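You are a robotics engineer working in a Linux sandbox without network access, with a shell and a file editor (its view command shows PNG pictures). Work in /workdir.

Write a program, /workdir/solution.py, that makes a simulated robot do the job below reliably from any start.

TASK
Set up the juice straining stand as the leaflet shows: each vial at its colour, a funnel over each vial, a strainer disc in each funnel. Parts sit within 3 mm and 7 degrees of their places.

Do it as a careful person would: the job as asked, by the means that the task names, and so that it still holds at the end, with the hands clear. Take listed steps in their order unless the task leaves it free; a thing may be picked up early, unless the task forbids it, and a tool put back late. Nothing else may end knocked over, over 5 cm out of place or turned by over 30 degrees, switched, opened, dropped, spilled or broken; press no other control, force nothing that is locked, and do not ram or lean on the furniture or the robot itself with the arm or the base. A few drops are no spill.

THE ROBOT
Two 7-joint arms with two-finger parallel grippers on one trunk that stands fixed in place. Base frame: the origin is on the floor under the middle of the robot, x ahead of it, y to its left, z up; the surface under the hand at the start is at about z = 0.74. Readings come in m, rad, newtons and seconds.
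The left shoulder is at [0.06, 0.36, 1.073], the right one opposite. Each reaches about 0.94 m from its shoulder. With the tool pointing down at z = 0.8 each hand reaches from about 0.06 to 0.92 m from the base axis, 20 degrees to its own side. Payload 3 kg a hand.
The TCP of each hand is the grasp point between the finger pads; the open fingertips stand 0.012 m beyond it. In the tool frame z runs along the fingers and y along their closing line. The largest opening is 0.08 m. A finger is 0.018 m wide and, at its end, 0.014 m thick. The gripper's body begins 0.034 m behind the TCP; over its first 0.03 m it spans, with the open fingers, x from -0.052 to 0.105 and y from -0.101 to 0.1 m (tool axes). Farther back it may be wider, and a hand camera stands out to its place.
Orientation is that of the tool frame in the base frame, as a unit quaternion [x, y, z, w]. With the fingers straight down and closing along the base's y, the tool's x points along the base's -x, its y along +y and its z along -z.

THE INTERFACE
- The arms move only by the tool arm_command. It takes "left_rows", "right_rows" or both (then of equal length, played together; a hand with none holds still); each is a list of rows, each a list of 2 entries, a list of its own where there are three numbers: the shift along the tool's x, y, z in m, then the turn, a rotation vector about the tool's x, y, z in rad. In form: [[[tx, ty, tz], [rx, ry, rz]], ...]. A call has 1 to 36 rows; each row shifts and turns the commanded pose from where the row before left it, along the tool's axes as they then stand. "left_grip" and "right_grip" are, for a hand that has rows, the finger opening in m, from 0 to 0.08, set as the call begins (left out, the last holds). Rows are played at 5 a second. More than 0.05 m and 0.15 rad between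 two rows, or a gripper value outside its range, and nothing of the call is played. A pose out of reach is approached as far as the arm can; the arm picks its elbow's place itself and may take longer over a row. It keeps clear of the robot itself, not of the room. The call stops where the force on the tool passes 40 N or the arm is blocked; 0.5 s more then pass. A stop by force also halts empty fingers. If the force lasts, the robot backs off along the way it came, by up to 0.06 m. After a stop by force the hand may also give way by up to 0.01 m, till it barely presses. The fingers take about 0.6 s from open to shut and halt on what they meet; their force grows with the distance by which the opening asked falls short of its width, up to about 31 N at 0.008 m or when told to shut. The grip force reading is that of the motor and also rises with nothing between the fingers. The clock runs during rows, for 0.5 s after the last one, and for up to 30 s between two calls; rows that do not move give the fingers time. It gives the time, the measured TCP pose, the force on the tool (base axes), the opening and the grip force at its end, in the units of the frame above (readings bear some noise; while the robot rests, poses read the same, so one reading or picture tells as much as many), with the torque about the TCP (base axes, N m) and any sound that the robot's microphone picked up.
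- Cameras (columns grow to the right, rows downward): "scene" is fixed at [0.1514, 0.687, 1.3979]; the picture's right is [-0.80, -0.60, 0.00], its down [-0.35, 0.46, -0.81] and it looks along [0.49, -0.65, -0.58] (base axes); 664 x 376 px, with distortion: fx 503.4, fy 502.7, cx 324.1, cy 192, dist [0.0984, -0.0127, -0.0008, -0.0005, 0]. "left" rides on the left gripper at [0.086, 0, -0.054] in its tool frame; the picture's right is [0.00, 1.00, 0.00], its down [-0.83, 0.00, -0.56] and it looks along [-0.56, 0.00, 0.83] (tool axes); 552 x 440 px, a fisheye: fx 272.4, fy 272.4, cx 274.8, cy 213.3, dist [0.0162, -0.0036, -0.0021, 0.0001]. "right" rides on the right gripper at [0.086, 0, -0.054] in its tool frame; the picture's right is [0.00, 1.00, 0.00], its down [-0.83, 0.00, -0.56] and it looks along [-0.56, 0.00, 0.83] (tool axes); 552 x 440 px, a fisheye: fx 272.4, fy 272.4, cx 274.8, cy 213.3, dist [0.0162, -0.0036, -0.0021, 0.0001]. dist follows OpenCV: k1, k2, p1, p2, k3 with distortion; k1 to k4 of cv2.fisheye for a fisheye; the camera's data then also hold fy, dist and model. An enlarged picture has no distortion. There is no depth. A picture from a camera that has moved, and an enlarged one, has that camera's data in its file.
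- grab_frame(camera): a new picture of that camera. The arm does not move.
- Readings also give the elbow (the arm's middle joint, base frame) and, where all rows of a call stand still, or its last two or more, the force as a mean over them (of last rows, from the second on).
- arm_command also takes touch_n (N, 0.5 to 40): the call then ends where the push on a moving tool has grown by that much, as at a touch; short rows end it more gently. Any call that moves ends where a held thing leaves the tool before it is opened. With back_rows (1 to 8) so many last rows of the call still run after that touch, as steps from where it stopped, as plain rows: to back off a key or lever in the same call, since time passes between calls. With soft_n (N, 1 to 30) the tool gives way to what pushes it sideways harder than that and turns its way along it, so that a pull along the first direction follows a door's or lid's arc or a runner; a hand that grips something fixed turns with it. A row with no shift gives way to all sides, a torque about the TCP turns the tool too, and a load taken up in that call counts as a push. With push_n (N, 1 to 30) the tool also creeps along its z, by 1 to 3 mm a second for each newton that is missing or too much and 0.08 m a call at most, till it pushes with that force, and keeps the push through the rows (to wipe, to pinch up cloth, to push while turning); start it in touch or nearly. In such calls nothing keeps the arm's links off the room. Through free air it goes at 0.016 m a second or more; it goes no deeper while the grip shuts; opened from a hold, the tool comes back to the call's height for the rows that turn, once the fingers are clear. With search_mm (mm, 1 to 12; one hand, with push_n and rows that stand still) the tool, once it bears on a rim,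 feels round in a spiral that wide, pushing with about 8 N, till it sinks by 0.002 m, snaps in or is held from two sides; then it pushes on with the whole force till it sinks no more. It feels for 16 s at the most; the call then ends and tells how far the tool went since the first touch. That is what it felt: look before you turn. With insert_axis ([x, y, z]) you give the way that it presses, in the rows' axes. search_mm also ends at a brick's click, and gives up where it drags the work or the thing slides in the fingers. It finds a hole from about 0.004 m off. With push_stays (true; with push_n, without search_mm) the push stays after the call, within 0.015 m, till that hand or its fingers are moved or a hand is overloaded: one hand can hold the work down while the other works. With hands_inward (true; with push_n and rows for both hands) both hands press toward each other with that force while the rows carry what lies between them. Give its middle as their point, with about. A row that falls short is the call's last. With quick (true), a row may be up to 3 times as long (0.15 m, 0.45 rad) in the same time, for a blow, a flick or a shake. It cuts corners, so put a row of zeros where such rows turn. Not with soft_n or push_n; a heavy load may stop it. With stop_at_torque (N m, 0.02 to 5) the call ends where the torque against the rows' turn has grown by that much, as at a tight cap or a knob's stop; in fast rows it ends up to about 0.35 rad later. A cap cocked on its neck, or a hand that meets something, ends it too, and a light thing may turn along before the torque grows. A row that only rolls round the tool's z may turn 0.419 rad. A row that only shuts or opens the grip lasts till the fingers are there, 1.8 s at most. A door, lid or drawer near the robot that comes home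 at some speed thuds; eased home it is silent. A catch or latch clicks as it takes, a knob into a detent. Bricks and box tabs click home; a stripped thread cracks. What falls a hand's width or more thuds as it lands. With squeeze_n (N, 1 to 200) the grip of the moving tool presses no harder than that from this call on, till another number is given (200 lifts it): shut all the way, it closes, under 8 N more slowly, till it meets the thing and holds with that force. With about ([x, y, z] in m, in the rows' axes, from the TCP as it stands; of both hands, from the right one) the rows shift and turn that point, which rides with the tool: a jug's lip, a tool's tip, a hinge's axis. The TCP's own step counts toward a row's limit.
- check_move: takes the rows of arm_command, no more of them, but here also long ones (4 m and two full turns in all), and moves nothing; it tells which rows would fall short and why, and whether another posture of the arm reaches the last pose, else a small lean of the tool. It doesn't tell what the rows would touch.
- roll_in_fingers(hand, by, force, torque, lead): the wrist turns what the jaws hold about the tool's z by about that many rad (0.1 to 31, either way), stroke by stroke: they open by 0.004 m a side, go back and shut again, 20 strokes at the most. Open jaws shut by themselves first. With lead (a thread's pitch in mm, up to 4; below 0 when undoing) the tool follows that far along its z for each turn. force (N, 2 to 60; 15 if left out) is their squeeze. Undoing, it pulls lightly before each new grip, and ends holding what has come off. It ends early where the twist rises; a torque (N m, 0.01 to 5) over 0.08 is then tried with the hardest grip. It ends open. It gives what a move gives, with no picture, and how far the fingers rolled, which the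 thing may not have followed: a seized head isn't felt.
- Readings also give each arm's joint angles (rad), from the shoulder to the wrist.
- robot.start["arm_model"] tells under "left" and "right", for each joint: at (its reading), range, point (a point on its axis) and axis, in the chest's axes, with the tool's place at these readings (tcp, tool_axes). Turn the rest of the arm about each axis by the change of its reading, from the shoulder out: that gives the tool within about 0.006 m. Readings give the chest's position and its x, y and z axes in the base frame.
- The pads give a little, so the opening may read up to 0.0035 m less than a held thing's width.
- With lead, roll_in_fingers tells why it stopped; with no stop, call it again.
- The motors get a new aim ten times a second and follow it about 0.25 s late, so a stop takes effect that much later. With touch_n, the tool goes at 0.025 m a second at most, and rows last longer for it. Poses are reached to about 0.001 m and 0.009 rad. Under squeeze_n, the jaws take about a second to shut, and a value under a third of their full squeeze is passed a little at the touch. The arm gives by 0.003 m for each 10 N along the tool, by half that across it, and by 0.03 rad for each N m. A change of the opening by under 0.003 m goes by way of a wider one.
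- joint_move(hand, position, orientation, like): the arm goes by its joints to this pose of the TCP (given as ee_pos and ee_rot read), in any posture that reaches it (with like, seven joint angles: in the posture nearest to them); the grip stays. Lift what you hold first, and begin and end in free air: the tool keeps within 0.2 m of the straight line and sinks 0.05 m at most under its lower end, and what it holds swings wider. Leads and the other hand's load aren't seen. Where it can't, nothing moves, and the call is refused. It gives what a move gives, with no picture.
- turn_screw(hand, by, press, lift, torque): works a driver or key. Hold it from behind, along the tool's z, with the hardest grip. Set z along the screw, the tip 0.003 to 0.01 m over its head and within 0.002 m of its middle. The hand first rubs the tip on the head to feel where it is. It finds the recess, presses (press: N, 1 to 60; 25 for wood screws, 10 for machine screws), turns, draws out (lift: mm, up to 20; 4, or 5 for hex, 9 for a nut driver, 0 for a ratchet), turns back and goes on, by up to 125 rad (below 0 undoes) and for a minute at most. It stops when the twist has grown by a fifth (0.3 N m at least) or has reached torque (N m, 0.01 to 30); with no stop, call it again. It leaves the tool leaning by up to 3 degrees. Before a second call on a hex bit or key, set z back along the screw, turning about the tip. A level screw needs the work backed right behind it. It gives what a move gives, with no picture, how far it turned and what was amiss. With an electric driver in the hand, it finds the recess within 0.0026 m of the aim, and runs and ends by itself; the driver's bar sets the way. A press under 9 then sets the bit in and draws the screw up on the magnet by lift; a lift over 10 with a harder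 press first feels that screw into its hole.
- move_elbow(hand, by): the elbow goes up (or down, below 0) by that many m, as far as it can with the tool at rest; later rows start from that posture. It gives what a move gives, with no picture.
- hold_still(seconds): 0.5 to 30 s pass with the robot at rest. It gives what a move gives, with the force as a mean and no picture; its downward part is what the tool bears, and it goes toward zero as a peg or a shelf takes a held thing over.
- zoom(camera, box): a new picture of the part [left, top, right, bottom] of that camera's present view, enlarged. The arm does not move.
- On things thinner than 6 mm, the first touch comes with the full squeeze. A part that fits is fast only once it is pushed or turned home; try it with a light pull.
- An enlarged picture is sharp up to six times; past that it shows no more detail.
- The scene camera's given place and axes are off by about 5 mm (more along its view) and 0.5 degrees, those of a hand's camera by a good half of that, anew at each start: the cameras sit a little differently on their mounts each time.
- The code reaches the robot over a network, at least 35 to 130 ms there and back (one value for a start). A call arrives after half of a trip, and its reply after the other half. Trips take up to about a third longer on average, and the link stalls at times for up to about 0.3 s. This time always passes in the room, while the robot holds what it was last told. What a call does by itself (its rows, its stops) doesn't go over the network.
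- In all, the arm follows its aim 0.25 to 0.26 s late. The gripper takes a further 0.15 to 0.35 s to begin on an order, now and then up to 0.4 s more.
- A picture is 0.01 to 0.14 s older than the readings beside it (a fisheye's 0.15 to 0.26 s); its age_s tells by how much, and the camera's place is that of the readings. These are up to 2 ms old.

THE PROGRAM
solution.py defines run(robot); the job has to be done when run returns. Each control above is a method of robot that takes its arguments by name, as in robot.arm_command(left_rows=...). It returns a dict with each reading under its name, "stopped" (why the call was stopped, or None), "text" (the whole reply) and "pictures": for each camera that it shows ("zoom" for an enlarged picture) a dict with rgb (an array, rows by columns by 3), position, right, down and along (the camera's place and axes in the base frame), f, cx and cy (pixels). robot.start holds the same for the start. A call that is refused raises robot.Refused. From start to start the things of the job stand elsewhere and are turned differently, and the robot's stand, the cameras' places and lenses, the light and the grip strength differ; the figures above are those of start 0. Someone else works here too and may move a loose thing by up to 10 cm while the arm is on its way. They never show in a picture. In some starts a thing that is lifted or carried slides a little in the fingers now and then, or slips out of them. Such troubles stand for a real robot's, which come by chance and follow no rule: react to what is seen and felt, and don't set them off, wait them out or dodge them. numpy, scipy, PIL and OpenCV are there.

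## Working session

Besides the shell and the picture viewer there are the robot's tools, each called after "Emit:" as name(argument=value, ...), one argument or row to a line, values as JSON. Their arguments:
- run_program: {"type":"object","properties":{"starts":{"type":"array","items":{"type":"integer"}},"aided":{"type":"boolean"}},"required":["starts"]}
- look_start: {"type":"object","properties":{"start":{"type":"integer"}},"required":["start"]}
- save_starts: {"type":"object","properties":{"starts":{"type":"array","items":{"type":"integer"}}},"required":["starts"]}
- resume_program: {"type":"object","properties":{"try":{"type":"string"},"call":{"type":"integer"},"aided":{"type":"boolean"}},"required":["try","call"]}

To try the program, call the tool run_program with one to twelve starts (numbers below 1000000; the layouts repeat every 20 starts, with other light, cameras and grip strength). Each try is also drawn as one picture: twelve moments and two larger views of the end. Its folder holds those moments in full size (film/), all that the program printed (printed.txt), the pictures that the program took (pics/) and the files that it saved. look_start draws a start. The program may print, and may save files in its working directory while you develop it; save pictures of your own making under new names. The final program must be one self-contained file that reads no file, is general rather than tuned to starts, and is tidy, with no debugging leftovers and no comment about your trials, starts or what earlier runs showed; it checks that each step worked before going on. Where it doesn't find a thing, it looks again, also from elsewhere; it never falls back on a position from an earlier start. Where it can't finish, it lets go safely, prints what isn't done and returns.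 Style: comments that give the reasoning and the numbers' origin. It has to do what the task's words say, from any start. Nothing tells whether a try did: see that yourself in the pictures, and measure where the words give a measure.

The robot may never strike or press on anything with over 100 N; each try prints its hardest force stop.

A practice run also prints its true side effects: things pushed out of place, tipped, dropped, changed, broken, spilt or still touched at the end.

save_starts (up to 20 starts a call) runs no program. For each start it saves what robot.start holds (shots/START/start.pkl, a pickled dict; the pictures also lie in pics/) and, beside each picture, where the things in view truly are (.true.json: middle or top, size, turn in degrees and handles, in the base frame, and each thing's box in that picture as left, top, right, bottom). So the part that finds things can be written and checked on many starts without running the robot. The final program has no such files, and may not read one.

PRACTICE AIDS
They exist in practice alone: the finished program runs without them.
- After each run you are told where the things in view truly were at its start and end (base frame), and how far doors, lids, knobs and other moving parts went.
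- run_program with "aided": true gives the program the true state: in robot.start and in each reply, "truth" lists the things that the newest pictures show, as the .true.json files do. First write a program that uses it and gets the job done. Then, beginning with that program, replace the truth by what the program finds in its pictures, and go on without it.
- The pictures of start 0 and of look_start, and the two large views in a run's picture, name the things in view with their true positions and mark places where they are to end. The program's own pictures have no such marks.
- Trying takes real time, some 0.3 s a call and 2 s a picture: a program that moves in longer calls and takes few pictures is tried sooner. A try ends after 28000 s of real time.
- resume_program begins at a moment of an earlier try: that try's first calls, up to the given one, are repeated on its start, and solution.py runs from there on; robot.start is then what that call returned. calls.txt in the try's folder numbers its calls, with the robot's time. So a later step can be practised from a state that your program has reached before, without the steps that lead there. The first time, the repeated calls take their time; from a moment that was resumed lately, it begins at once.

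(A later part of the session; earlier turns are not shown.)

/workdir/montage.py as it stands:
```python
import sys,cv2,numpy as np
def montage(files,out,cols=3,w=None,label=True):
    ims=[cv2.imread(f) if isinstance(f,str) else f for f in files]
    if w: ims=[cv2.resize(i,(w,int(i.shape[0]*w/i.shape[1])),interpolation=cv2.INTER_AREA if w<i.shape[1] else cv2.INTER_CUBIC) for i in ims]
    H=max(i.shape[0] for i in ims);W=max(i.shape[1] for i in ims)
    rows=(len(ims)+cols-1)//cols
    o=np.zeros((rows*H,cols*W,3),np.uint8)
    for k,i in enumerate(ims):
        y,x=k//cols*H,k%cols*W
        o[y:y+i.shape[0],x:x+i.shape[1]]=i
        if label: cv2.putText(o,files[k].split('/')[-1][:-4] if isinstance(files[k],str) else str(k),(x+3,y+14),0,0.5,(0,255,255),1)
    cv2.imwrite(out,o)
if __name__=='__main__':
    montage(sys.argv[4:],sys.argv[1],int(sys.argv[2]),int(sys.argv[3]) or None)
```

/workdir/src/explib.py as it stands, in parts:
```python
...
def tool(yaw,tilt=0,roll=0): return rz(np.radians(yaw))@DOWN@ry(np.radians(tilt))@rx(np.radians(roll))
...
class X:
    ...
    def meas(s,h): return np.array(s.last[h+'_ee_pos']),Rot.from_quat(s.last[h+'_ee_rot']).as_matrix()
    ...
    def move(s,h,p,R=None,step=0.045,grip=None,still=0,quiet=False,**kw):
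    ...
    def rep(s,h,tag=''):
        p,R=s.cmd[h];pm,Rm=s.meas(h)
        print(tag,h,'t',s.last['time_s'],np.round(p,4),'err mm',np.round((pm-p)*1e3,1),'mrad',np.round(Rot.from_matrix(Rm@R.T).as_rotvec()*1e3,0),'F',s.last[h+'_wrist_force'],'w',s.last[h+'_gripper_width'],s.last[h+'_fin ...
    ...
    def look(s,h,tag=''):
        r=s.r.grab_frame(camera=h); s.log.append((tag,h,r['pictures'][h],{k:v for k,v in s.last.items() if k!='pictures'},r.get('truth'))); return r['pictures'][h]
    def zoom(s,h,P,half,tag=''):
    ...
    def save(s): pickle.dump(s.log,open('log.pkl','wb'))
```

```bash
cd /workdir; cut -c1-120 runs/005_start4/printed.txt | sed -n '2,24p'; python3 - <<'E'
import pickle,cv2
from montage import montage
L=pickle.load(open('runs/005_start4/log.pkl','rb'))
ims=[l[2]['rgb'][:,:,::-1].copy() for l in L if l[0] in('hand','shut','half','wall')]
montage(ims,'view/m.png',4,450)
E
```

```text
move 7 rows 2.1s left t 3.9 [0.6389 0.06   0.9196] err mm [-2.7 -1.9  2. ] mrad [ 6.  0. -2.] F [0.1, -1.2, 0.2] w 0.080
hold left t 5.0 [0.6389 0.06   0.9196] err mm [-2.7 -1.6  2. ] mrad [ 4.  0. -1.] F [0.0, 0.1, 0.7] w 0.0801 0.1 q [0.28
move 6 rows 2.8s left t 6.8 [0.5611 0.06   0.884 ] err mm [ 4.7  1.3 -2.7] mrad [-0. -1.  4.] F [0.1, 0.4, 0.8] w 0.0801
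hold left t 7.8 [0.5611 0.06   0.884 ] err mm [ 4.7  1.4 -2.8] mrad [-0.  1.  4.] F [0.6, 0.3, 0.3] w 0.0801 0.0 q [0.41
move 12 rows 3.8s left t 11.0 [0.6114 0.068  0.8931] err mm [-0.6 -0.2  1.5] mrad [-2.  2.  5.] F [0.3, -0.1, -0.3] w 0.
hold left t 12.1 [0.6114 0.068  0.8931] err mm [-0.8 -0.2  1.4] mrad [-2.  2.  3.] F [-0.4, -0.5, 0.3] w 0.0801 0.2 q [0
move 23 rows 5.2s left t 17.4 [0.61   0.0519 0.8931] err mm [-0.8 -0.4  0.3] mrad [-2. -2. -5.] F [-0.2, 0.0, 0.2] w 0.0
hold left t 18.5 [0.61   0.0519 0.8931] err mm [-0.9 -0.4  0.2] mrad [-2. -2. -5.] F [0.4, 0.4, -0.3] w 0.0801 0.1 q [0.
move 9 rows 2.6s left t 21.1 [0.6159 0.0634 0.8742] err mm [ 0.4 -0.6 -0.3] mrad [-0. -4.  0.] F [-0.4, 0.2, 1.0] w 0.08
hold left t 22.1 [0.6159 0.0634 0.8742] err mm [ 0.4 -0.6 -0.3] mrad [-0. -4.  2.] F [0.5, 0.0, 0.8] w 0.0801 0.0 q [0.0
move 20 rows 5.2s left t 26.9 [0.6463 0.06   0.8198] err mm [-0.8  2.2  1.5] mrad [ 1.  7. -4.] F [-0.5, 0.5, -0.4] w 0.
hold left t 27.9 [0.6463 0.06   0.8198] err mm [-1.   2.2  1.4] mrad [ 0.  7. -6.] F [0.4, -0.2, -0.9] w 0.0801 0.0 q [0
move 5 rows 1.7s left t 29.6 [0.5031 0.071  0.8816] err mm [-1.4 -2.7 -1.4] mrad [-7. -2.  4.] F [-0.2, 0.4, -0.6] w 0.0
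hold left t 30.7 [0.5031 0.071  0.8816] err mm [-1.5 -2.5 -1.7] mrad [-5.  0.  3.] F [0.2, -0.4, -0.1] w 0.0801 0.0 q [0
move 10 rows 2.7s left t 33.5 [0.4531 0.1038 0.8798] err mm [ 3.1  0.5 -0.9] mrad [ 3. -6. -0.] F [0.3, -0.8, 0.4] w 0.0
hold left t 34.5 [0.4531 0.1038 0.8798] err mm [ 3.1  0.5 -1. ] mrad [ 1. -5.  3.] F [0.1, -0.7, 0.0] w 0.0801 0.0 q [0.
move 4 rows 1.5s left t 36.0 [0.6  0.15 0.92] err mm [ 1.4 -1.4  1.5] mrad [ 3.  6. -8.] F [-0.9, -0.4, -0.6] w 0.0801 0
move 1 rows 1.2s left t 36.8 [0.6  0.15 0.92] err mm [-1.3  1.1 -1.1] mrad [-1. -4.  3.] F [-0.3, -0.5, 0.2] w 0.0801 0.
move 1 rows 1.2s left t 37.6 [0.6  0.15 0.92] err mm [-0.4  0.4 -0.2] mrad [4. 1. 3.] F [1.0, 0.3, -0.8] w 0.0801 0.2 q 
move 1 rows 0.8s left t 38.3 [0.6  0.15 0.92] err mm [ 0.4  0.2 -0.2] mrad [-8. -0.  6.] F [-0.4, 0.4, 0.8] w 0.0801 0.1
move 1 rows 1.0s left t 39.1 [0.6005 0.15   0.92  ] err mm [-0.8 -0.7 -0.1] mrad [ 4.  1. -6.] F [-0.3, -0.3, 0.3] w 0.0
move 1 rows 1.7s left t 40.0 [0.601 0.15  0.92 ] err mm [-0.1  1.   0. ] mrad [ 4.  1. -3.] F [0.1, 0.5, 0.0] w 0.0801 0
move 1 rows 1.1s left t 40.8 [0.602 0.15  0.92 ] err mm [-0.1  0.4 -0.3] mrad [-1. -4.  6.] F [-0.5, -0.3, 0.3] w 0.0801
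```

View /workdir/view/m.png

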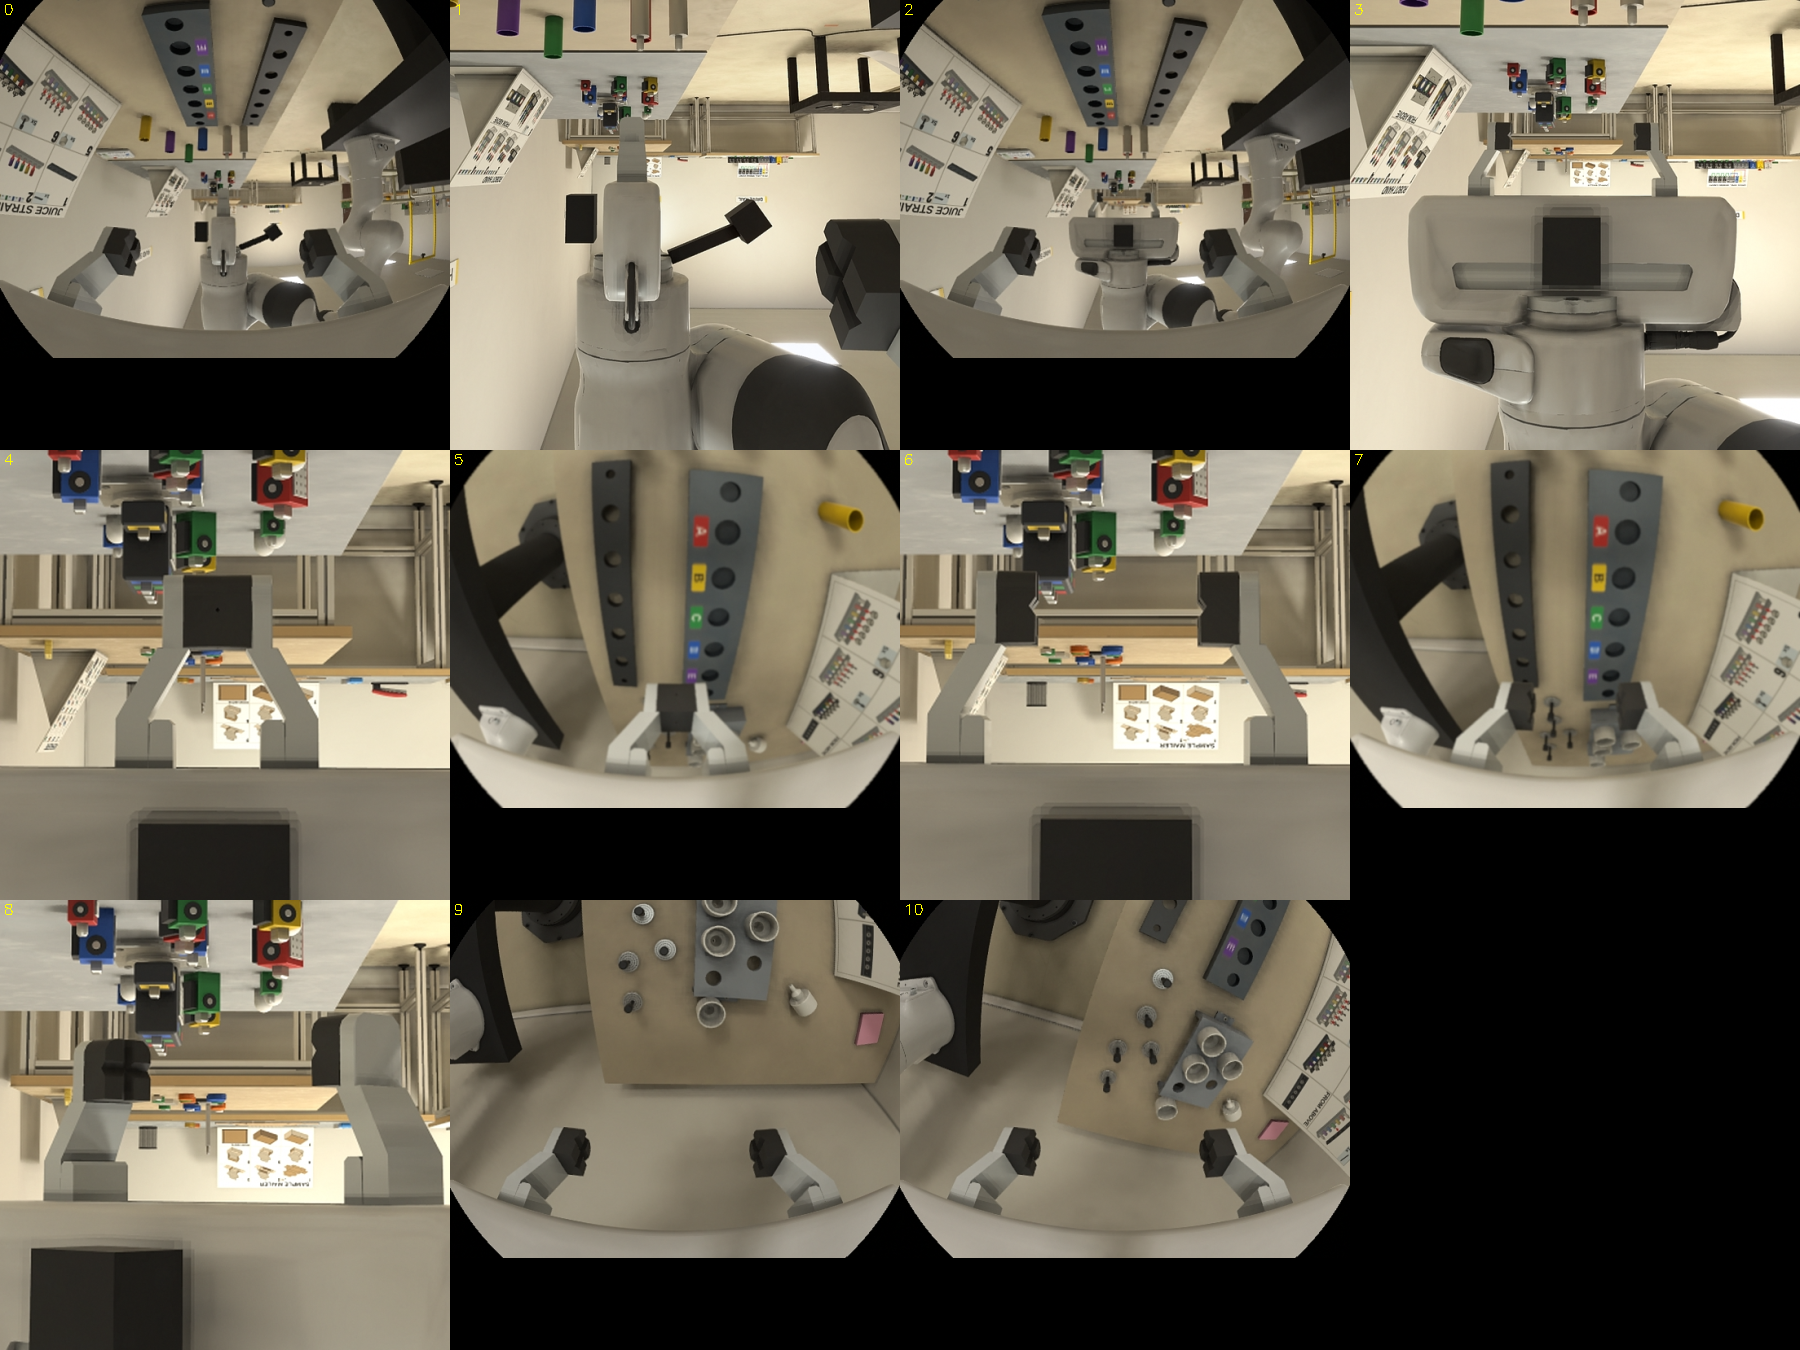

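```bash
cd /workdir; python3 - <<'E'
import pickle,numpy as np
from scipy.spatial.transform import Rotation as Rot
np.set_printoptions(precision=2,suppress=True)
L=pickle.load(open('runs/005_start4/log.pkl','rb'))
M=np.array([[0,1,0],[-.8268,0,-.5625],[-.5625,0,.8268]]).T
for tag,h,p,rd,_ in L:
    Rc=np.column_stack([p['right'],p['down'],p['along']]); Rt=Rc@M.T
    Rm=Rot.from_quat(rd[h+'_ee_rot']).as_matrix()
    d=Rt.T@(p['position']-rd[h+'_ee_pos'])
    if 'dist' in p: print(tag,h,'tool',d*1e3,'world',Rt@(d-[.0862,0,-.0545])*1e3,Rot.from_matrix(Rm.T@Rt).as_rotvec()*1e3,rd['chest position'],rd['chest axes'][0],rd['chest axes'][1][2])
E
```

```text
base left tool [ 86.45   0.81 -54.85] world [-0.04  0.8   0.43] [-0.01 -0.98 -0.04] [0.0, 0.0, 1.0729] [1.0, 0.0, 0.0] 0.0
base left tool [ 85.74   0.55 -54.64] world [0.45 0.55 0.18] [1.08 0.33 0.51] [0.0, 0.0, 1.0729] [1.0, 0.0, 0.0] 0.0
base left tool [ 85.76  -0.19 -54.9 ] world [0.28 0.51 0.22] [0.51 0.82 0.66] [0.0, 0.0, 1.0729] [1.0, 0.0, 0.0] 0.0
base left tool [ 86.9    0.07 -54.52] world [0.08 0.65 0.26] [ 0.79 -0.1  -0.56] [0.0, 0.0, 1.0729] [1.0, 0.0, 0.0] 0.0
base left tool [ 86.98  -0.24 -54.89] world [0.48 0.56 0.52] [-2.46 -0.01 -1.89] [0.0, 0.0, 1.0729] [1.0, 0.0, 0.0] 0.0
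base left tool [ 86.15   0.9  -54.99] world [0.29 0.9  0.39] [ 3.03  0.03 -0.3 ] [0.0, 0.0, 1.0729] [1.0, 0.0, 0.0] 0.0
bar left tool [ 86.46   0.57 -54.84] world [-0.06  0.57  0.42] [ 2.87 -0.77  0.71] [0.0, 0.0, 1.0729] [1.0, 0.0, 0.0] 0.0
bar left tool [ 86.65   0.85 -55.06] world [0.5  0.82 0.57] [-0.45 -0.47  0.41] [0.0, 0.0, 1.0729] [1.0, 0.0, 0.0] 0.0
hand right tool [ 86.08  -0.79 -53.62] world [ 0.79  0.7  -0.53] [-1.58  0.95  0.02] [0.0001, 0.0001, 1.0729] [1.0, 0.0001, 0.0] 0.0
hand right tool [ 86.17  -0.8  -53.8 ] world [ 0.8   0.51 -0.47] [-1.56  1.36  0.16] [0.0, 0.0, 1.0729] [1.0, 0.0, 0.0] 0.0
shut left tool [ 86.99   0.5  -55.07] world [0.5  0.8  0.57] [-1.35 -1.95 -1.59] [0.0, 0.0, 1.0729] [1.0, 0.0, 0.0] 0.0
half left tool [ 86.81   0.34 -54.65] world [0.35 0.61 0.15] [-0.25 -3.13 -1.14] [0.0, 0.0, 1.0729] [1.0, 0.0, 0.0] 0.0
wall right tool [ 86.02   0.75 -54.41] world [ 0.75 -0.18 -0.09] [ 0.04 -1.39 -0.26] [0.0, 0.0, 1.0729] [1.0, 0.0, 0.0] 0.0
wall right tool [ 85.88   0.57 -54.2 ] world [ 0.65 -0.11 -0.3 ] [ 0.98  0.06 -1.6 ] [0.0, 0.0001, 1.0729] [1.0, 0.0, 0.0] -0.0001
```

```bash
cd /workdir; cat > geo.py <<'E'
import numpy as np, cv2, pickle
from scipy.spatial.transform import Rotation as Rot
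from scipy.optimize import least_squares
np.set_printoptions(precision=4,suppress=True,linewidth=150)
class V:
    def __init__(s,pic):
        s.rgb=pic['rgb']; s.img=cv2.GaussianBlur(pic['rgb'].astype(np.float32),(0,0),0.8)
        s.f,s.cx,s.cy,s.dist=pic['f'],pic['cx'],pic['cy'],pic.get('dist')
        s.R0=Rot.from_matrix(np.column_stack([pic['right'],pic['down'],pic['along']])).as_matrix(); s.p0=np.array(pic['position'])
        s.set(np.zeros(8))
    def set(s,m):
        s.R=s.R0@Rot.from_rotvec(m[3:6]).as_matrix(); s.p=s.p0+s.R0@m[:3]; s.off=m[6:8]*1e3 if s.dist is None and len(m)>6 else np.zeros(2)
    def proj(s,P):
        c=(P-s.p)@s.R
        if s.dist is None: k=1/np.maximum(c[...,2],1e-3)
        else:
            r=np.hypot(c[...,0],c[...,1])+1e-12; t=np.arctan2(r,c[...,2]); t2=t*t; d=s.dist
            k=t*(1+t2*(d[0]+t2*(d[1]+t2*(d[2]+t2*d[3]))))/r
        return np.stack([s.cx+s.f*k*c[...,0],s.cy+s.f*k*c[...,1]],-1)+s.off
    def edges(s,P,T,L):
        uv=s.proj(P); t=s.proj(P+1e-4*T)-uv; t/=np.linalg.norm(t,axis=1)[:,None]+1e-12; n=np.c_[-t[:,1],t[:,0]]
        o=np.arange(-L-1,L+1.01,0.5); g=0
        for k in(-1,0,1):
            q=(uv[:,None]+o[None,:,None]*n[:,None]+k*t[:,None]).astype(np.float32)
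            g=g+cv2.remap(s.img,q[...,0],q[...,1],cv2.INTER_CUBIC,borderMode=cv2.BORDER_REPLICATE)/3
        d=np.linalg.norm(g[:,2:]-g[:,:-2],axis=2); o=o[1:-1]
        pk=(d[:,1:-1]>=d[:,:-2])&(d[:,1:-1]>d[:,2:])
        sc=np.where(pk,np.minimum(d[:,1:-1],15)*np.exp(-.5*(o[1:-1]/(.7*L))**2),0); j=sc.argmax(1)+1; i=np.arange(len(P))
        a,b,c=d[i,j-1],d[i,j],d[i,j+1]; off=o[j]+.25*(a-c)/np.minimum(a-2*b+c,-1e-6)
        H,W=s.img.shape[:2]
        ok=(sc.max(1)>1.5)&(uv[:,0]>L+2)&(uv[:,0]<W-L-3)&(uv[:,1]>L+2)&(uv[:,1]<H-L-3)&((P-s.p)@s.R[:,2]>0.02)
        return uv+np.clip(off,-L,L)[:,None]*n,n,ok
def circ(c,r,e1,e2,t):
    return c+r*(np.cos(t)[:,None]*e1+np.sin(t)[:,None]*e2), -np.sin(t)[:,None]*e1+np.cos(t)[:,None]*e2
def line(a,b,n):
    k=(np.arange(n)+.5)/n; return a+k[:,None]*(b-a),np.tile((b-a)/np.linalg.norm(b-a),(n,1))
def cat(l): return np.vstack([a for a,b in l]),np.vstack([b for a,b in l])
def fit(views,model,x0,free,Ls=(10,6,3,2,2),scale={}):
    """x0 dict of params; mount m0..m7; model(x,view)->P,T"""
    x=dict(x0)
    for i in range(8): x.setdefault(f'm{i}',0.)
    def mk(z): y=dict(x); y.update(zip(free,z*1e-3)); return y
    def setm(y):
        for v in views: v.set(np.array([y[f'm{i}'] for i in range(8)]))
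    for L in Ls:
        setm(x); obs=[v.edges(*model(x,v),L if v.dist is not None else 2.5*L if L>2 else 3) for v in views]
        def res(z,split=False):
            y=mk(z); setm(y)
            r=[((v.proj(model(y,v)[0])-q)*n).sum(1)[ok]*(1 if v.dist is not None else .6) for v,(q,n,ok) in zip(views,obs)]
            return r if split else np.concatenate(r)
        S=least_squares(res,np.array([x[k] for k in free])*1e3,loss='cauchy',f_scale=max(.25,L/8),max_nfev=25,diff_step=None)
        rr=res(S.x,True); x=mk(S.x)
    setm(x)
    print('med res',[f'{np.median(np.abs(r)):.2f}' for r in rr if len(r)])
    sd=np.sqrt(np.diag(np.linalg.pinv(S.jac.T@S.jac)))*.3
    print(' '.join(f'{k}={x[k]*1e3:.2f}({s:.2f})' for k,s in zip(free,sd)))
    return x
def draw(v,P,k=1):
    im=cv2.resize(v.rgb[:,:,::-1],None,fx=k,fy=k,interpolation=cv2.INTER_CUBIC); im=np.clip(im*1.5,0,255).astype(np.uint8)
    for u in (v.proj(P)+.5)*k-.5:
        if np.abs(u).max()<5000: cv2.circle(im,(int(round(u[0]*16)),int(round(u[1]*16))),12,(0,255,0),-1,cv2.LINE_AA,4)
    return im
def onplane(v,u,z):
    u=np.array(u,float); x=(u-[v.cx,v.cy])/v.f
    if v.dist is None: d=np.r_[x,1]
    else: t=np.linalg.norm(x); d=np.r_[np.sin(t)*x/t,np.cos(t)]
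    d=v.R@d; return v.p+d*(z-v.p[2])/d[2]
E
python3 - <<'E'
from geo import *
from montage import montage
L=pickle.load(open('runs/005_start4/log.pkl','rb'))
vs=[V(l[2]) for l in L if l[0]=='base']
v=vs[0]
g=np.mgrid[0.72:0.40:-0.0005,0.3:-0.2:-0.0005]; P=np.stack([g[0],g[1],np.full_like(g[0],0.76)],-1); u=v.proj(P).astype(np.float32)
im=cv2.remap(v.rgb,u[...,0],u[...,1],cv2.INTER_CUBIC)[:,:,::-1].copy()
cv2.imwrite('view/m.png',im)
E
```

```text
(no output)
```

View /workdir/view/m.png

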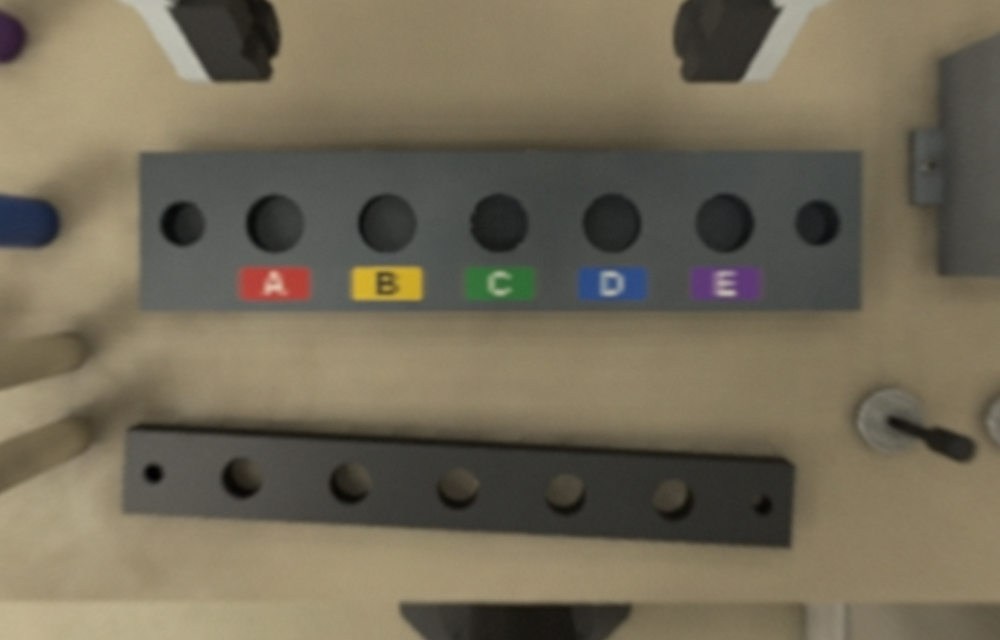

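```bash
cd /workdir; cat > g1.py <<'E'
from geo import *
from montage import montage
L=pickle.load(open('runs/005_start4/log.pkl','rb'))
vs=[V(l[2]) for l in L if l[0] in('base','bar')]
ez=np.array([0,0,1.])
def model(x,v):
    out=[]
    for n in 'bB':
        c=np.array([x[n+'x'],x[n+'y'],x[n+'z']]); a=x[n+'a']; e1=np.array([np.cos(a),np.sin(a),0]); e2=np.cross(ez,e1)
        t=np.linspace(0,2*np.pi,24,endpoint=False)
        for k in range(-2,3): out.append(circ(c+k*x['pitch']*e2,x[n+'r'],e1,e2,t))
        for k in(-1,1): out.append(circ(c+k*x['end']*e2,x[n+'r2'],e1,e2,t))
        q=[c+e1*x[n+'w1']+e2*x[n+'l'],c+e1*x[n+'w1']-e2*x[n+'l'],c-e1*x[n+'w2']-e2*x[n+'l'],c-e1*x[n+'w2']+e2*x[n+'l']]
        for i in range(4): out.append(line(q[i],q[(i+1)%4],30 if i%2==0 else 8))
    return cat(out)
x=dict(bx=.609,by=.05,bz=.76,ba=0,br=.0145,br2=.0115,bw1=.036,bw2=.044,bl=.18,Bx=.472,By=.071,Bz=.752,Ba=-.05,Br=.011,Br2=.005,Bw1=.022,Bw2=.022,Bl=.174,pitch=.056,end=.158)
M=[f'm{i}' for i in range(6)]
x=fit(vs,model,x,['bx','by','ba','Bx','By','Ba']+M,Ls=(6,4))
x=fit(vs,model,x,[k for k in x if k not in('m6','m7')],Ls=(3,2,2))
x=fit(vs,model,x,[k for k in x],Ls=(2,2))
pickle.dump(x,open('x5.pkl','wb'))
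montage([draw(v,model(x,v)[0]) for v in (vs[2],vs[3],vs[-1])],'view/m.png',3)
E
python3 g1.py
```

```text
med res ['0.41', '0.54', '1.50', '1.52', '0.55', '0.35', '0.35', '0.39', '0.85', '0.58', '0.52', '0.99', '0.43', '0.34', '0.35', '0.76', '0.41', '0.70', '0.41', '0.46', '0.47', '0.93']
bx=609.25(0.01) by=50.03(0.01) ba=0.65(0.21) Bx=472.49(0.02) By=71.55(0.02) Ba=-51.32(0.23) m0=-1.09(0.04) m1=2.24(0.03) m2=0.72(0.02) m3=7.84(0.12) m4=2.42(0.15) m5=1.27(0.19)
med res ['0.21', '0.25', '0.49', '0.33', '0.31', '0.46', '0.37', '0.28', '0.93', '0.66', '0.23', '0.80', '0.48', '0.16', '0.44', '0.40', '0.25', '0.49', '0.69', '0.30', '0.87', '0.64']
bx=609.36(0.02) by=50.17(0.02) bz=761.56(0.05) ba=0.80(0.23) br=14.56(0.01) br2=11.21(0.02) bw1=35.86(0.03) bw2=43.94(0.03) bl=179.99(0.05) Bx=472.34(0.03) By=71.52(0.03) Bz=752.34(0.05) Ba=-51.25(0.24) Br=10.63(0.02) Br2=4.68(0.03) Bw1=21.95(0.04) Bw2=21.72(0.04) Bl=173.92(0.05) pitch=56.03(0.01) end=158.16(0.04) m0=-1.19(0.04) m1=2.30(0.04) m2=-0.50(0.06) m3=6.29(0.15) m4=2.88(0.16) m5=1.24(0.19)
med res ['0.21', '0.22', '0.24', '0.16', '0.28', '0.38', '0.30', '0.28', '0.23', '0.50', '0.24', '0.27', '0.44', '0.26', '0.17', '0.19', '0.23', '0.36', '0.62', '0.30', '0.41', '0.47']
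bx=609.35(0.02) by=50.09(0.01) bz=761.46(0.04) ba=1.09(0.23) br=14.61(0.01) br2=11.34(0.02) bw1=35.89(0.03) bw2=43.97(0.02) bl=179.98(0.05) Bx=472.39(0.03) By=71.56(0.03) Bz=752.27(0.04) Ba=-51.42(0.24) Br=10.69(0.02) Br2=4.70(0.03) Bw1=21.96(0.04) Bw2=21.85(0.03) Bl=174.03(0.05) pitch=56.07(0.01) end=158.19(0.04) m0=-1.09(0.04) m1=2.57(0.04) m2=-0.43(0.05) m3=7.03(0.14) m4=2.98(0.15) m5=0.99(0.20) m6=1.19(0.07) m7=1.45(0.06)
```

```bash
cd /workdir; sed -i "s/s.f,s.cx,s.cy,s.dist=pic\['f'\],pic\['cx'\],pic\['cy'\],pic.get('dist')/s.f,s.cx,s.cy,s.dist=pic['f'],pic['cx']-.5,pic['cy']-.5,pic.get('dist')/" geo.py; cat >> g1.py <<'E'
print('per view')
for v in vs:
    if v.dist is not None: y=fit([v],model,x,M,Ls=(2,2))
E
python3 g1.py | tail -20
```

```text
bx=609.36(0.02) by=50.09(0.01) bz=761.49(0.04) ba=0.96(0.24) br=14.61(0.01) br2=11.34(0.02) bw1=35.92(0.03) bw2=43.97(0.03) bl=180.07(0.05) Bx=472.37(0.03) By=71.55(0.03) Bz=752.25(0.04) Ba=-51.52(0.25) Br=10.66(0.02) Br2=4.72(0.03) Bw1=21.99(0.04) Bw2=21.88(0.03) Bl=173.96(0.05) pitch=56.05(0.01) end=158.18(0.04) m0=-1.29(0.04) m1=2.20(0.04) m2=-0.44(0.05) m3=7.69(0.14) m4=1.83(0.16) m5=1.02(0.20)
med res ['0.20', '0.23', '0.18', '0.16', '0.27', '0.45', '0.40', '0.27', '0.18', '0.60', '0.26', '0.22', '0.35', '0.23', '0.19', '0.19', '0.21', '0.51', '0.67', '0.28', '0.36', '0.55']
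bx=609.35(0.02) by=50.11(0.02) bz=761.39(0.04) ba=1.11(0.23) br=14.61(0.01) br2=11.36(0.02) bw1=35.91(0.03) bw2=43.95(0.02) bl=180.06(0.05) Bx=472.42(0.03) By=71.55(0.03) Bz=752.16(0.04) Ba=-51.63(0.25) Br=10.68(0.02) Br2=4.74(0.03) Bw1=21.93(0.03) Bw2=21.90(0.04) Bl=173.95(0.05) pitch=56.04(0.01) end=158.17(0.04) m0=-1.27(0.04) m1=2.28(0.04) m2=-0.33(0.05) m3=7.84(0.13) m4=1.85(0.16) m5=0.91(0.20) m6=0.06(0.07) m7=0.59(0.06)
per view
med res ['0.16']
m0=-1.09(0.22) m1=2.46(0.26) m2=-0.63(0.12) m3=7.68(1.01) m4=1.22(0.71) m5=0.40(0.30)
med res ['0.17']
m0=-1.31(0.11) m1=1.78(0.12) m2=-0.69(0.06) m3=5.17(0.59) m4=1.58(0.41) m5=1.70(0.25)
med res ['0.22']
m0=-0.70(0.22) m1=2.05(0.21) m2=-0.96(0.11) m3=6.16(0.73) m4=-0.51(0.89) m5=0.75(0.41)
med res ['0.17']
m0=-1.08(0.19) m1=2.59(0.19) m2=-0.73(0.08) m3=9.40(0.62) m4=2.10(0.78) m5=0.93(0.37)
med res ['0.22']
m0=-0.71(0.14) m1=2.63(0.16) m2=-0.47(0.09) m3=9.31(0.61) m4=0.12(0.55) m5=0.30(0.38)
med res ['0.16']
m0=-1.34(0.08) m1=2.15(0.10) m2=-0.37(0.06) m3=7.61(0.56) m4=1.20(0.35) m5=0.96(0.21)
med res ['0.20']
m0=-1.13(0.19) m1=2.53(0.20) m2=-0.38(0.09) m3=8.77(0.83) m4=1.72(0.68) m5=1.24(0.30)
med res ['0.24']
m0=-1.62(0.14) m1=2.77(0.20) m2=-0.12(0.11) m3=9.09(0.75) m4=3.20(0.57) m5=-0.18(0.45)
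```

View /workdir/view/m.png

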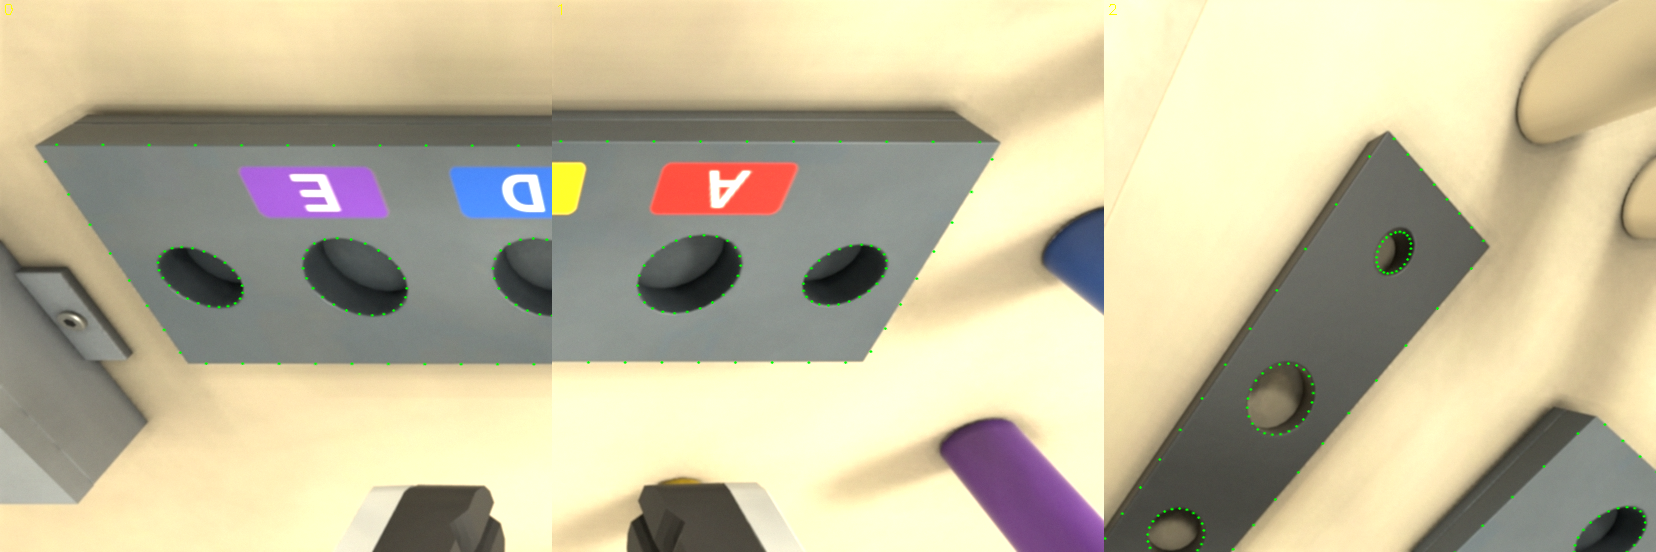

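```bash
cd /workdir; cat src/explib.py > solution.py; cat >> solution.py <<'E'
def short(r): return ' | '.join(l for l in r['text'].split('\n') if not any(k in l for k in('right_','chest','joint','elbow','_rot')))
def run(robot):
    x=X(robot); h='left'
    x.move('right',[0.6,-0.25,0.93],tool(90,-35),still=2,quiet=True)
    def job(src,zg,dst,zlift,ztouch,zend,yawp,yawq,off,tag,w=0.05):
        x.move(h,[*src,0.93],tool(yawp),grip=w,quiet=True); x.move(h,[*src,zg+0.06],tool(yawp),quiet=True); x.look(h,tag+'pre')
        x.move(h,[*src,zg],tool(yawp),step=0.02)
        x.last=robot.arm_command(left_rows=[[[0,0,0],[0,0,0]]],left_grip=0.0); x.rep(h,'grip')
        x.move(h,[*src,0.93],tool(yawp),step=0.03,quiet=True)
        d=np.array(dst)+off
        x.move(h,[*d,0.93],tool(yawq),quiet=True)
        x.move(h,[*d,zlift],tool(yawq),step=0.02,still=1); x.look(h,tag); x.zoom(h,[*d,zlift-0.02],0.05,tag); x.zoom('right',[*d,zlift-0.02],0.06,tag+'side')
        x.move(h,[*d,ztouch],tool(yawq),step=0.01)
        x.move(h,[*d,zend],tool(yawq),step=0.0015,touch_n=3); print(short(x.last))
        if x.meas(h)[0][2]>ztouch-0.009:
            t=time.time()
            x.last=robot.arm_command(left_rows=[[[0,0,0],[0,0,0]]]*5,push_n=8,search_mm=3); print('search',time.time()-t,short(x.last))
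        x.last=robot.arm_command(left_rows=[[[0,0,0],[0,0,0]]],left_grip=w); x.rep(h,'open')
        x.move(h,[*x.meas(h)[0][:2],0.93],tool(yawq),step=0.02,quiet=True); x.look(h,tag+'post')
    job((0.748,0.205),0.794,(0.61,0.106),0.83,0.819,0.79,-60,-90,[0,0],'yellow')
    job((0.611,0.299),0.797,(0.61,-0.006),0.833,0.822,0.79,0,-90,[0.002,0],'blue')
    job((0.542,0.282),0.808,(0.61,0.208),0.845,0.833,0.80,-90,-90,[0,0],'pillar1',0.04)
    job((0.496,0.279),0.808,(0.61,-0.108),0.845,0.833,0.80,-90,-90,[0,0.001],'pillar2',0.04)
    x.save()
E
sed -i "s/x.move('right',\[0.6,-0.25,0.93\]/x.move('right',[0.6,-0.3,0.93]/" solution.py
```

```text
(no output)
```

Emit:
run_program(
  starts=[4],
)

```text
start 4: the program ran to its end; ended at 90 s after 69 calls; force stops 0; side effects: none; picture: runs/006_start4/film.png
truly, at the start (base frame, m): pillar middle [0.496, 0.279, 0.786], turned -63.0 degrees; pillar middle [0.542, 0.282, 0.786], turned -67.0 degrees; bridge bar middle [0.472, 0.071, 0.746], turned -93.0 degrees; red vial middle [0.54, 0.351, 0.771], turned 169.0 degrees; filter funnel middle [0.61, -0.214, 0.778], turned -90.0 degrees; strainer disc middle [0.505, -0.159, 0.762], turned -137.0 degrees; yellow vial middle [0.748, 0.205, 0.771], turned 70.0 degrees; filter funnel middle [0.61, -0.27, 0.778], turned -90.0 degrees; strainer disc middle [0.538, -0.287, 0.762], turned 62.0 degrees; green vial middle [0.673, 0.445, 0.771], turned -166.0 degrees; filter funnel middle [0.608, -0.378, 0.768], turned 132.0 degrees; strainer disc middle [0.482, -0.374, 0.762], turned -41.0 degrees; blue vial middle [0.611, 0.299, 0.771], turned -93.0 degrees; filter funnel middle [0.67, -0.242, 0.778], turned -90.0 degrees; strainer disc middle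 [0.504, -0.228, 0.762], turned -82.0 degrees; purple vial middle [0.71, 0.316, 0.771], turned 78.0 degrees
truly, at the end (base frame, m): pillar middle [0.609, -0.108, 0.794], turned -62.0 degrees; pillar middle [0.609, 0.208, 0.794], turned -67.0 degrees; bridge bar middle [0.472, 0.071, 0.746], turned -93.0 degrees; red vial middle [0.54, 0.351, 0.771], turned 169.0 degrees; filter funnel middle [0.61, -0.214, 0.778], turned -90.0 degrees; strainer disc middle [0.505, -0.159, 0.762], turned -137.0 degrees; yellow vial middle [0.61, 0.105, 0.779], turned 40.0 degrees; filter funnel middle [0.61, -0.27, 0.778], turned -90.0 degrees; strainer disc middle [0.538, -0.287, 0.762], turned 62.0 degrees; green vial middle [0.673, 0.445, 0.771], turned -166.0 degrees; filter funnel middle [0.608, -0.378, 0.768], turned 132.0 degrees; strainer disc middle [0.482, -0.374, 0.762], turned -41.0 degrees; blue vial middle [0.609, -0.006, 0.779], turned 176.0 degrees; filter funnel middle [0.67, -0.242, 0.778], turned -90.0 degrees; strainer disc middle [0.504, -0.228, 0.762], turned -82.0 degrees; purple vial middle [0.71, 0.316, 0.771], turned 78.0 degrees
_ft_torque: [0.0, -0.01, 0.0] | left_gripper_width: 0.0215 | left_finger_force: 29.9 | the left tool went since the first touch: [-0.0003, -0.0012, -0.013] | stopped in row 5 (left hand): it sank and bears again, or is held from two sides; the commanded pose is now the measured one
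open left t 67.0 [0.6088 0.2087 0.8282] err mm [ -0.2  -1.2 -12.9] mrad [-4. -1. -3.] F [-0.1, -0.4, 0.2] w 0.0395 0.1 q [0.0, 0.499, 0.258, 2.14, -0.237, 0.525, -1.143] None
move 4 rows 2.3s left t 73.8 [0.496 0.279 0.808] err mm [2.1 0.9 1.1] mrad [-1. -1.  3.] F [-0.7, -0.1, 0.3] w 0.0395 0.0 q [-0.094, 0.272, 0.237, 2.567, -0.202, 0.312, -1.243] None
grip left t 75.0 [0.496 0.279 0.808] err mm [2.1 1.  1.1] mrad [-1. -1.  3.] F [-0.1, -0.1, -0.7] w 0.0216 29.6 q [-0.094, 0.272, 0.237, 2.567, -0.202, 0.312, -1.243] None
move 6 rows 4.9s left t 80.7 [ 0.61  -0.107  0.845] err mm [ 0.6 -0.4 -3.6] mrad [ 1. -1. -3.] F [0.4, 0.1, -0.3] w 0.0216 29.9 q [0.415, 0.855, 0.374, 1.442, -0.358, 0.911, -0.682] None
move 1 rows 1.9s left t 81.7 [ 0.61  -0.107  0.833] err mm [-0.5  0.4  0.4] mrad [ 1. -1. -3.] F [0.4, -0.4, 0.3] w 0.0216 29.9 q [0.417, 0.864, 0.368, 1.447, -0.361, 0.897, -0.679] None
move 23 rows 3.7s left t 83.2 [ 0.61  -0.107  0.8  ] err mm [ 0.3  0.4 29.3] mrad [ 3.  0. -3.] F [0.3, -0.7, -0.1] w 0.0216 30.0 q [0.419, 0.874, 0.367, 1.44, -0.361, 0.894, -0.681] stopped in row 5 (left hand): the force on the tool changed by as much as was asked; the commanded pose now lies on the row's line, as far along as the tool got
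time_s: 83.2 | left_ee_pos: [0.6103, -0.1066, 0.8293] | left_wrist_force: [0.3, -0.7, -0.1] | left_ft_torque: [-0.03, 0.03, 0.01] | left_gripper_width: 0.0216 | left_finger_force: 30.0 | stopped in row 5 (left hand): the force on the tool changed by as much as was asked; the commanded pose now lies on the row's line, as far along as the tool got
search 9.6146399974823 time_s: 86.6 | left_ee_pos: [0.6105, -0.1069, 0.817] | left_wrist_force: [-1.0, 0.1, 0.3] | left_mean force: [-2.16, 0.03, 4.16] | left_ft_torque: [0.0, 0.02, -0.01] | left_gripper_width: 0.0216 | left_finger_force: 30.4 | the left tool went since the first touch: [0.0001, -0.0001, -0.0121] | stopped in row 5 (left hand): it sank and bears again, or is held from two sides; the commanded pose is now the measured one
open left t 87.7 [ 0.6103 -0.1066  0.8293] err mm [  0.2  -0.3 -12.3] mrad [-7. 10.  9.] F [0.0, 0.3, -0.5] w 0.0404 0.0 q [0.419, 0.901, 0.365, 1.428, -0.356, 0.887, -0.679] None
```

```bash
cd /workdir; sed -e 's/ q \[.*\] / /' -e 's/the commanded pose.*//' -e 's/left_//g' runs/006_start4/printed.txt | cut -c1-330 | head -25; python3 - <<'E'
import pickle,cv2
from montage import montage
L=pickle.load(open('runs/006_start4/log.pkl','rb'))
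ims=[l[2]['rgb'][:,:,::-1].copy() for l in L if l[0][:6]=='yellow' or l[0][:7]=='pillar1']
montage(ims,'view/m.png',5,400)
E
```

```text
move 3 rows 1.4s left t 8.0 [0.748 0.205 0.794] err mm [ 1.5  0.4 -0.1] mrad [ 0.  0. -0.] F [0.5, 0.8, 0.0] w 0.0502 0.1 None
grip left t 9.3 [0.748 0.205 0.794] err mm [ 1.4  0.4 -0.1] mrad [ 0.  0. -0.] F [0.6, -0.9, 0.6] w 0.0272 30.1 None
move 6 rows 3.9s left t 14.1 [0.61  0.106 0.83 ] err mm [ 1.8 -3.   0.2] mrad [ 0. -3. -3.] F [-0.5, 0.4, -0.3] w 0.0272 29.9 None
move 2 rows 2.3s left t 15.2 [0.61  0.106 0.819] err mm [ 1.   1.1 -0.6] mrad [ 0. -3. -3.] F [-0.4, -0.3, 0.5] w 0.0272 29.7 None
move 19 rows 3.3s left t 16.8 [0.61  0.106 0.79 ] err mm [ 1.7  0.5 24.8] mrad [ 0. -3.  6.] F [-0.8, -0.2, -0.3] w 0.0272 29.5 stopped in row 5 (left hand): the force on the tool changed by as much as was asked; 
time_s: 16.8 | ee_pos: [0.6117, 0.1065, 0.8148] | wrist_force: [-0.8, -0.2, -0.3] | ft_torque: [0.01, -0.02, 0.01] | gripper_width: 0.0272 | finger_force: 29.5 | stopped in row 5 (left hand): the force on the tool changed by as much as was asked; 
search 13.70387053489685 time_s: 21.9 | ee_pos: [0.6097, 0.1051, 0.8019] | wrist_force: [0.9, -0.2, 1.1] | mean force: [-0.82, 0.48, 5.97] | ft_torque: [0.0, -0.02, 0.01] | gripper_width: 0.0272 | finger_force: 29.9 | the left tool went since the first touch: [-0.0026, -0.0013, -0.0128] | stopped in row 5 (left hand): it sank an
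open left t 23.0 [0.6117 0.1065 0.8148] err mm [ -2.   -1.4 -12.9] mrad [ 3.  3. -3.] F [-0.1, -0.5, 0.5] w 0.05 0.1 None
move 4 rows 2.0s left t 30.4 [0.611 0.299 0.797] err mm [0.4 0.9 0.6] mrad [4. 0. 2.] F [-0.5, 0.5, 0.5] w 0.05 0.0 None
grip left t 31.7 [0.611 0.299 0.797] err mm [0.2 0.8 0.4] mrad [4. 0. 2.] F [-0.3, -1.2, -0.5] w 0.0274 29.5 None
move 6 rows 3.5s left t 38.0 [ 0.612 -0.006  0.833] err mm [-1.1  2.1 -0.1] mrad [-4. -1.  3.] F [-0.4, 0.1, 0.1] w 0.0274 30.2 None
move 2 rows 1.9s left t 39.1 [ 0.612 -0.006  0.822] err mm [ 0.3 -0.6  0.9] mrad [ 1.  4. -6.] F [0.4, -1.4, -0.5] w 0.0274 30.0 None
move 22 rows 3.2s left t 41.0 [ 0.612 -0.006  0.79 ] err mm [ 1.1 -1.8 28.5] mrad [ 1.  4. -6.] F [-0.1, -0.1, 0.3] w 0.0274 30.0 stopped in row 6 (left hand): the force on the tool changed by as much as was asked; 
time_s: 41.0 | ee_pos: [0.6131, -0.0078, 0.8185] | wrist_force: [-0.1, -0.1, 0.3] | ft_torque: [0.04, 0.01, -0.01] | gripper_width: 0.0274 | finger_force: 30.0 | stopped in row 6 (left hand): the force on the tool changed by as much as was asked; 
search 8.842942953109741 time_s: 46.1 | ee_pos: [0.609, -0.0077, 0.8051] | wrist_force: [0.1, 0.6, 0.5] | mean force: [-0.5, 0.56, 5.99] | ft_torque: [-0.01, 0.05, 0.0] | gripper_width: 0.0274 | finger_force: 30.3 | the left tool went since the first touch: [-0.0042, 0.0004, -0.0132] | stopped in row 5 (left hand): it sank and b
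open left t 47.3 [ 0.6131 -0.0078  0.8185] err mm [ -4.1   0.1 -13.4] mrad [-0. -3.  3.] F [0.5, -0.1, -0.1] w 0.0503 0.1 None
move 4 rows 1.6s left t 53.6 [0.542 0.282 0.808] err mm [ 2.2 -1.4 -1.2] mrad [ 1. -1.  3.] F [0.2, -0.6, 0.6] w 0.0402 0.0 None
grip left t 54.8 [0.542 0.282 0.808] err mm [ 2.4 -1.3 -0.9] mrad [ 1. -1.  3.] F [0.7, 0.1, 0.8] w 0.0215 30.1 None
move 6 rows 3.0s left t 59.2 [0.61  0.208 0.845] err mm [-1.1  1.5 -2.2] mrad [ 0. -3.  6.] F [-0.4, -0.7, -2.0] w 0.0215 30.9 None
move 1 rows 1.5s left t 60.2 [0.61  0.208 0.833] err mm [-1.5  1.  -0.9] mrad [ 0. -3. -3.] F [-0.4, -1.0, -1.5] w 0.0215 30.0 None
move 22 rows 2.9s left t 61.6 [0.61  0.208 0.8  ] err mm [-1.2  0.7 28.2] mrad [ 0. -3. -3.] F [-0.1, -0.5, 0.3] w 0.0215 30.1 stopped in row 4 (left hand): the force on the tool changed by as much as was asked; 
time_s: 61.6 | ee_pos: [0.6088, 0.2087, 0.8282] | wrist_force: [-0.1, -0.5, 0.3] | ft_torque: [-0.04, 0.0, 0.0] | gripper_width: 0.0215 | finger_force: 30.1 | stopped in row 4 (left hand): the force on the tool changed by as much as was asked; 
search 11.971442937850952 time_s: 65.8 | ee_pos: [0.6087, 0.2075, 0.8153] | wrist_force: [-0.1, 0.6, -0.4] | mean force: [-0.08, -0.27, 4.84] | ft_torque: [0.0, -0.01, 0.0] | gripper_width: 0.0215 | finger_force: 29.9 | the left tool went since the first touch: [-0.0003, -0.0012, -0.013] | stopped in row 5 (left hand): it sank a
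open left t 67.0 [0.6088 0.2087 0.8282] err mm [ -0.2  -1.2 -12.9] mrad [-4. -1. -3.] F [-0.1, -0.4, 0.2] w 0.0395 0.1 None
move 4 rows 2.3s left t 73.8 [0.496 0.279 0.808] err mm [2.1 0.9 1.1] mrad [-1. -1.  3.] F [-0.7, -0.1, 0.3] w 0.0395 0.0 None
```

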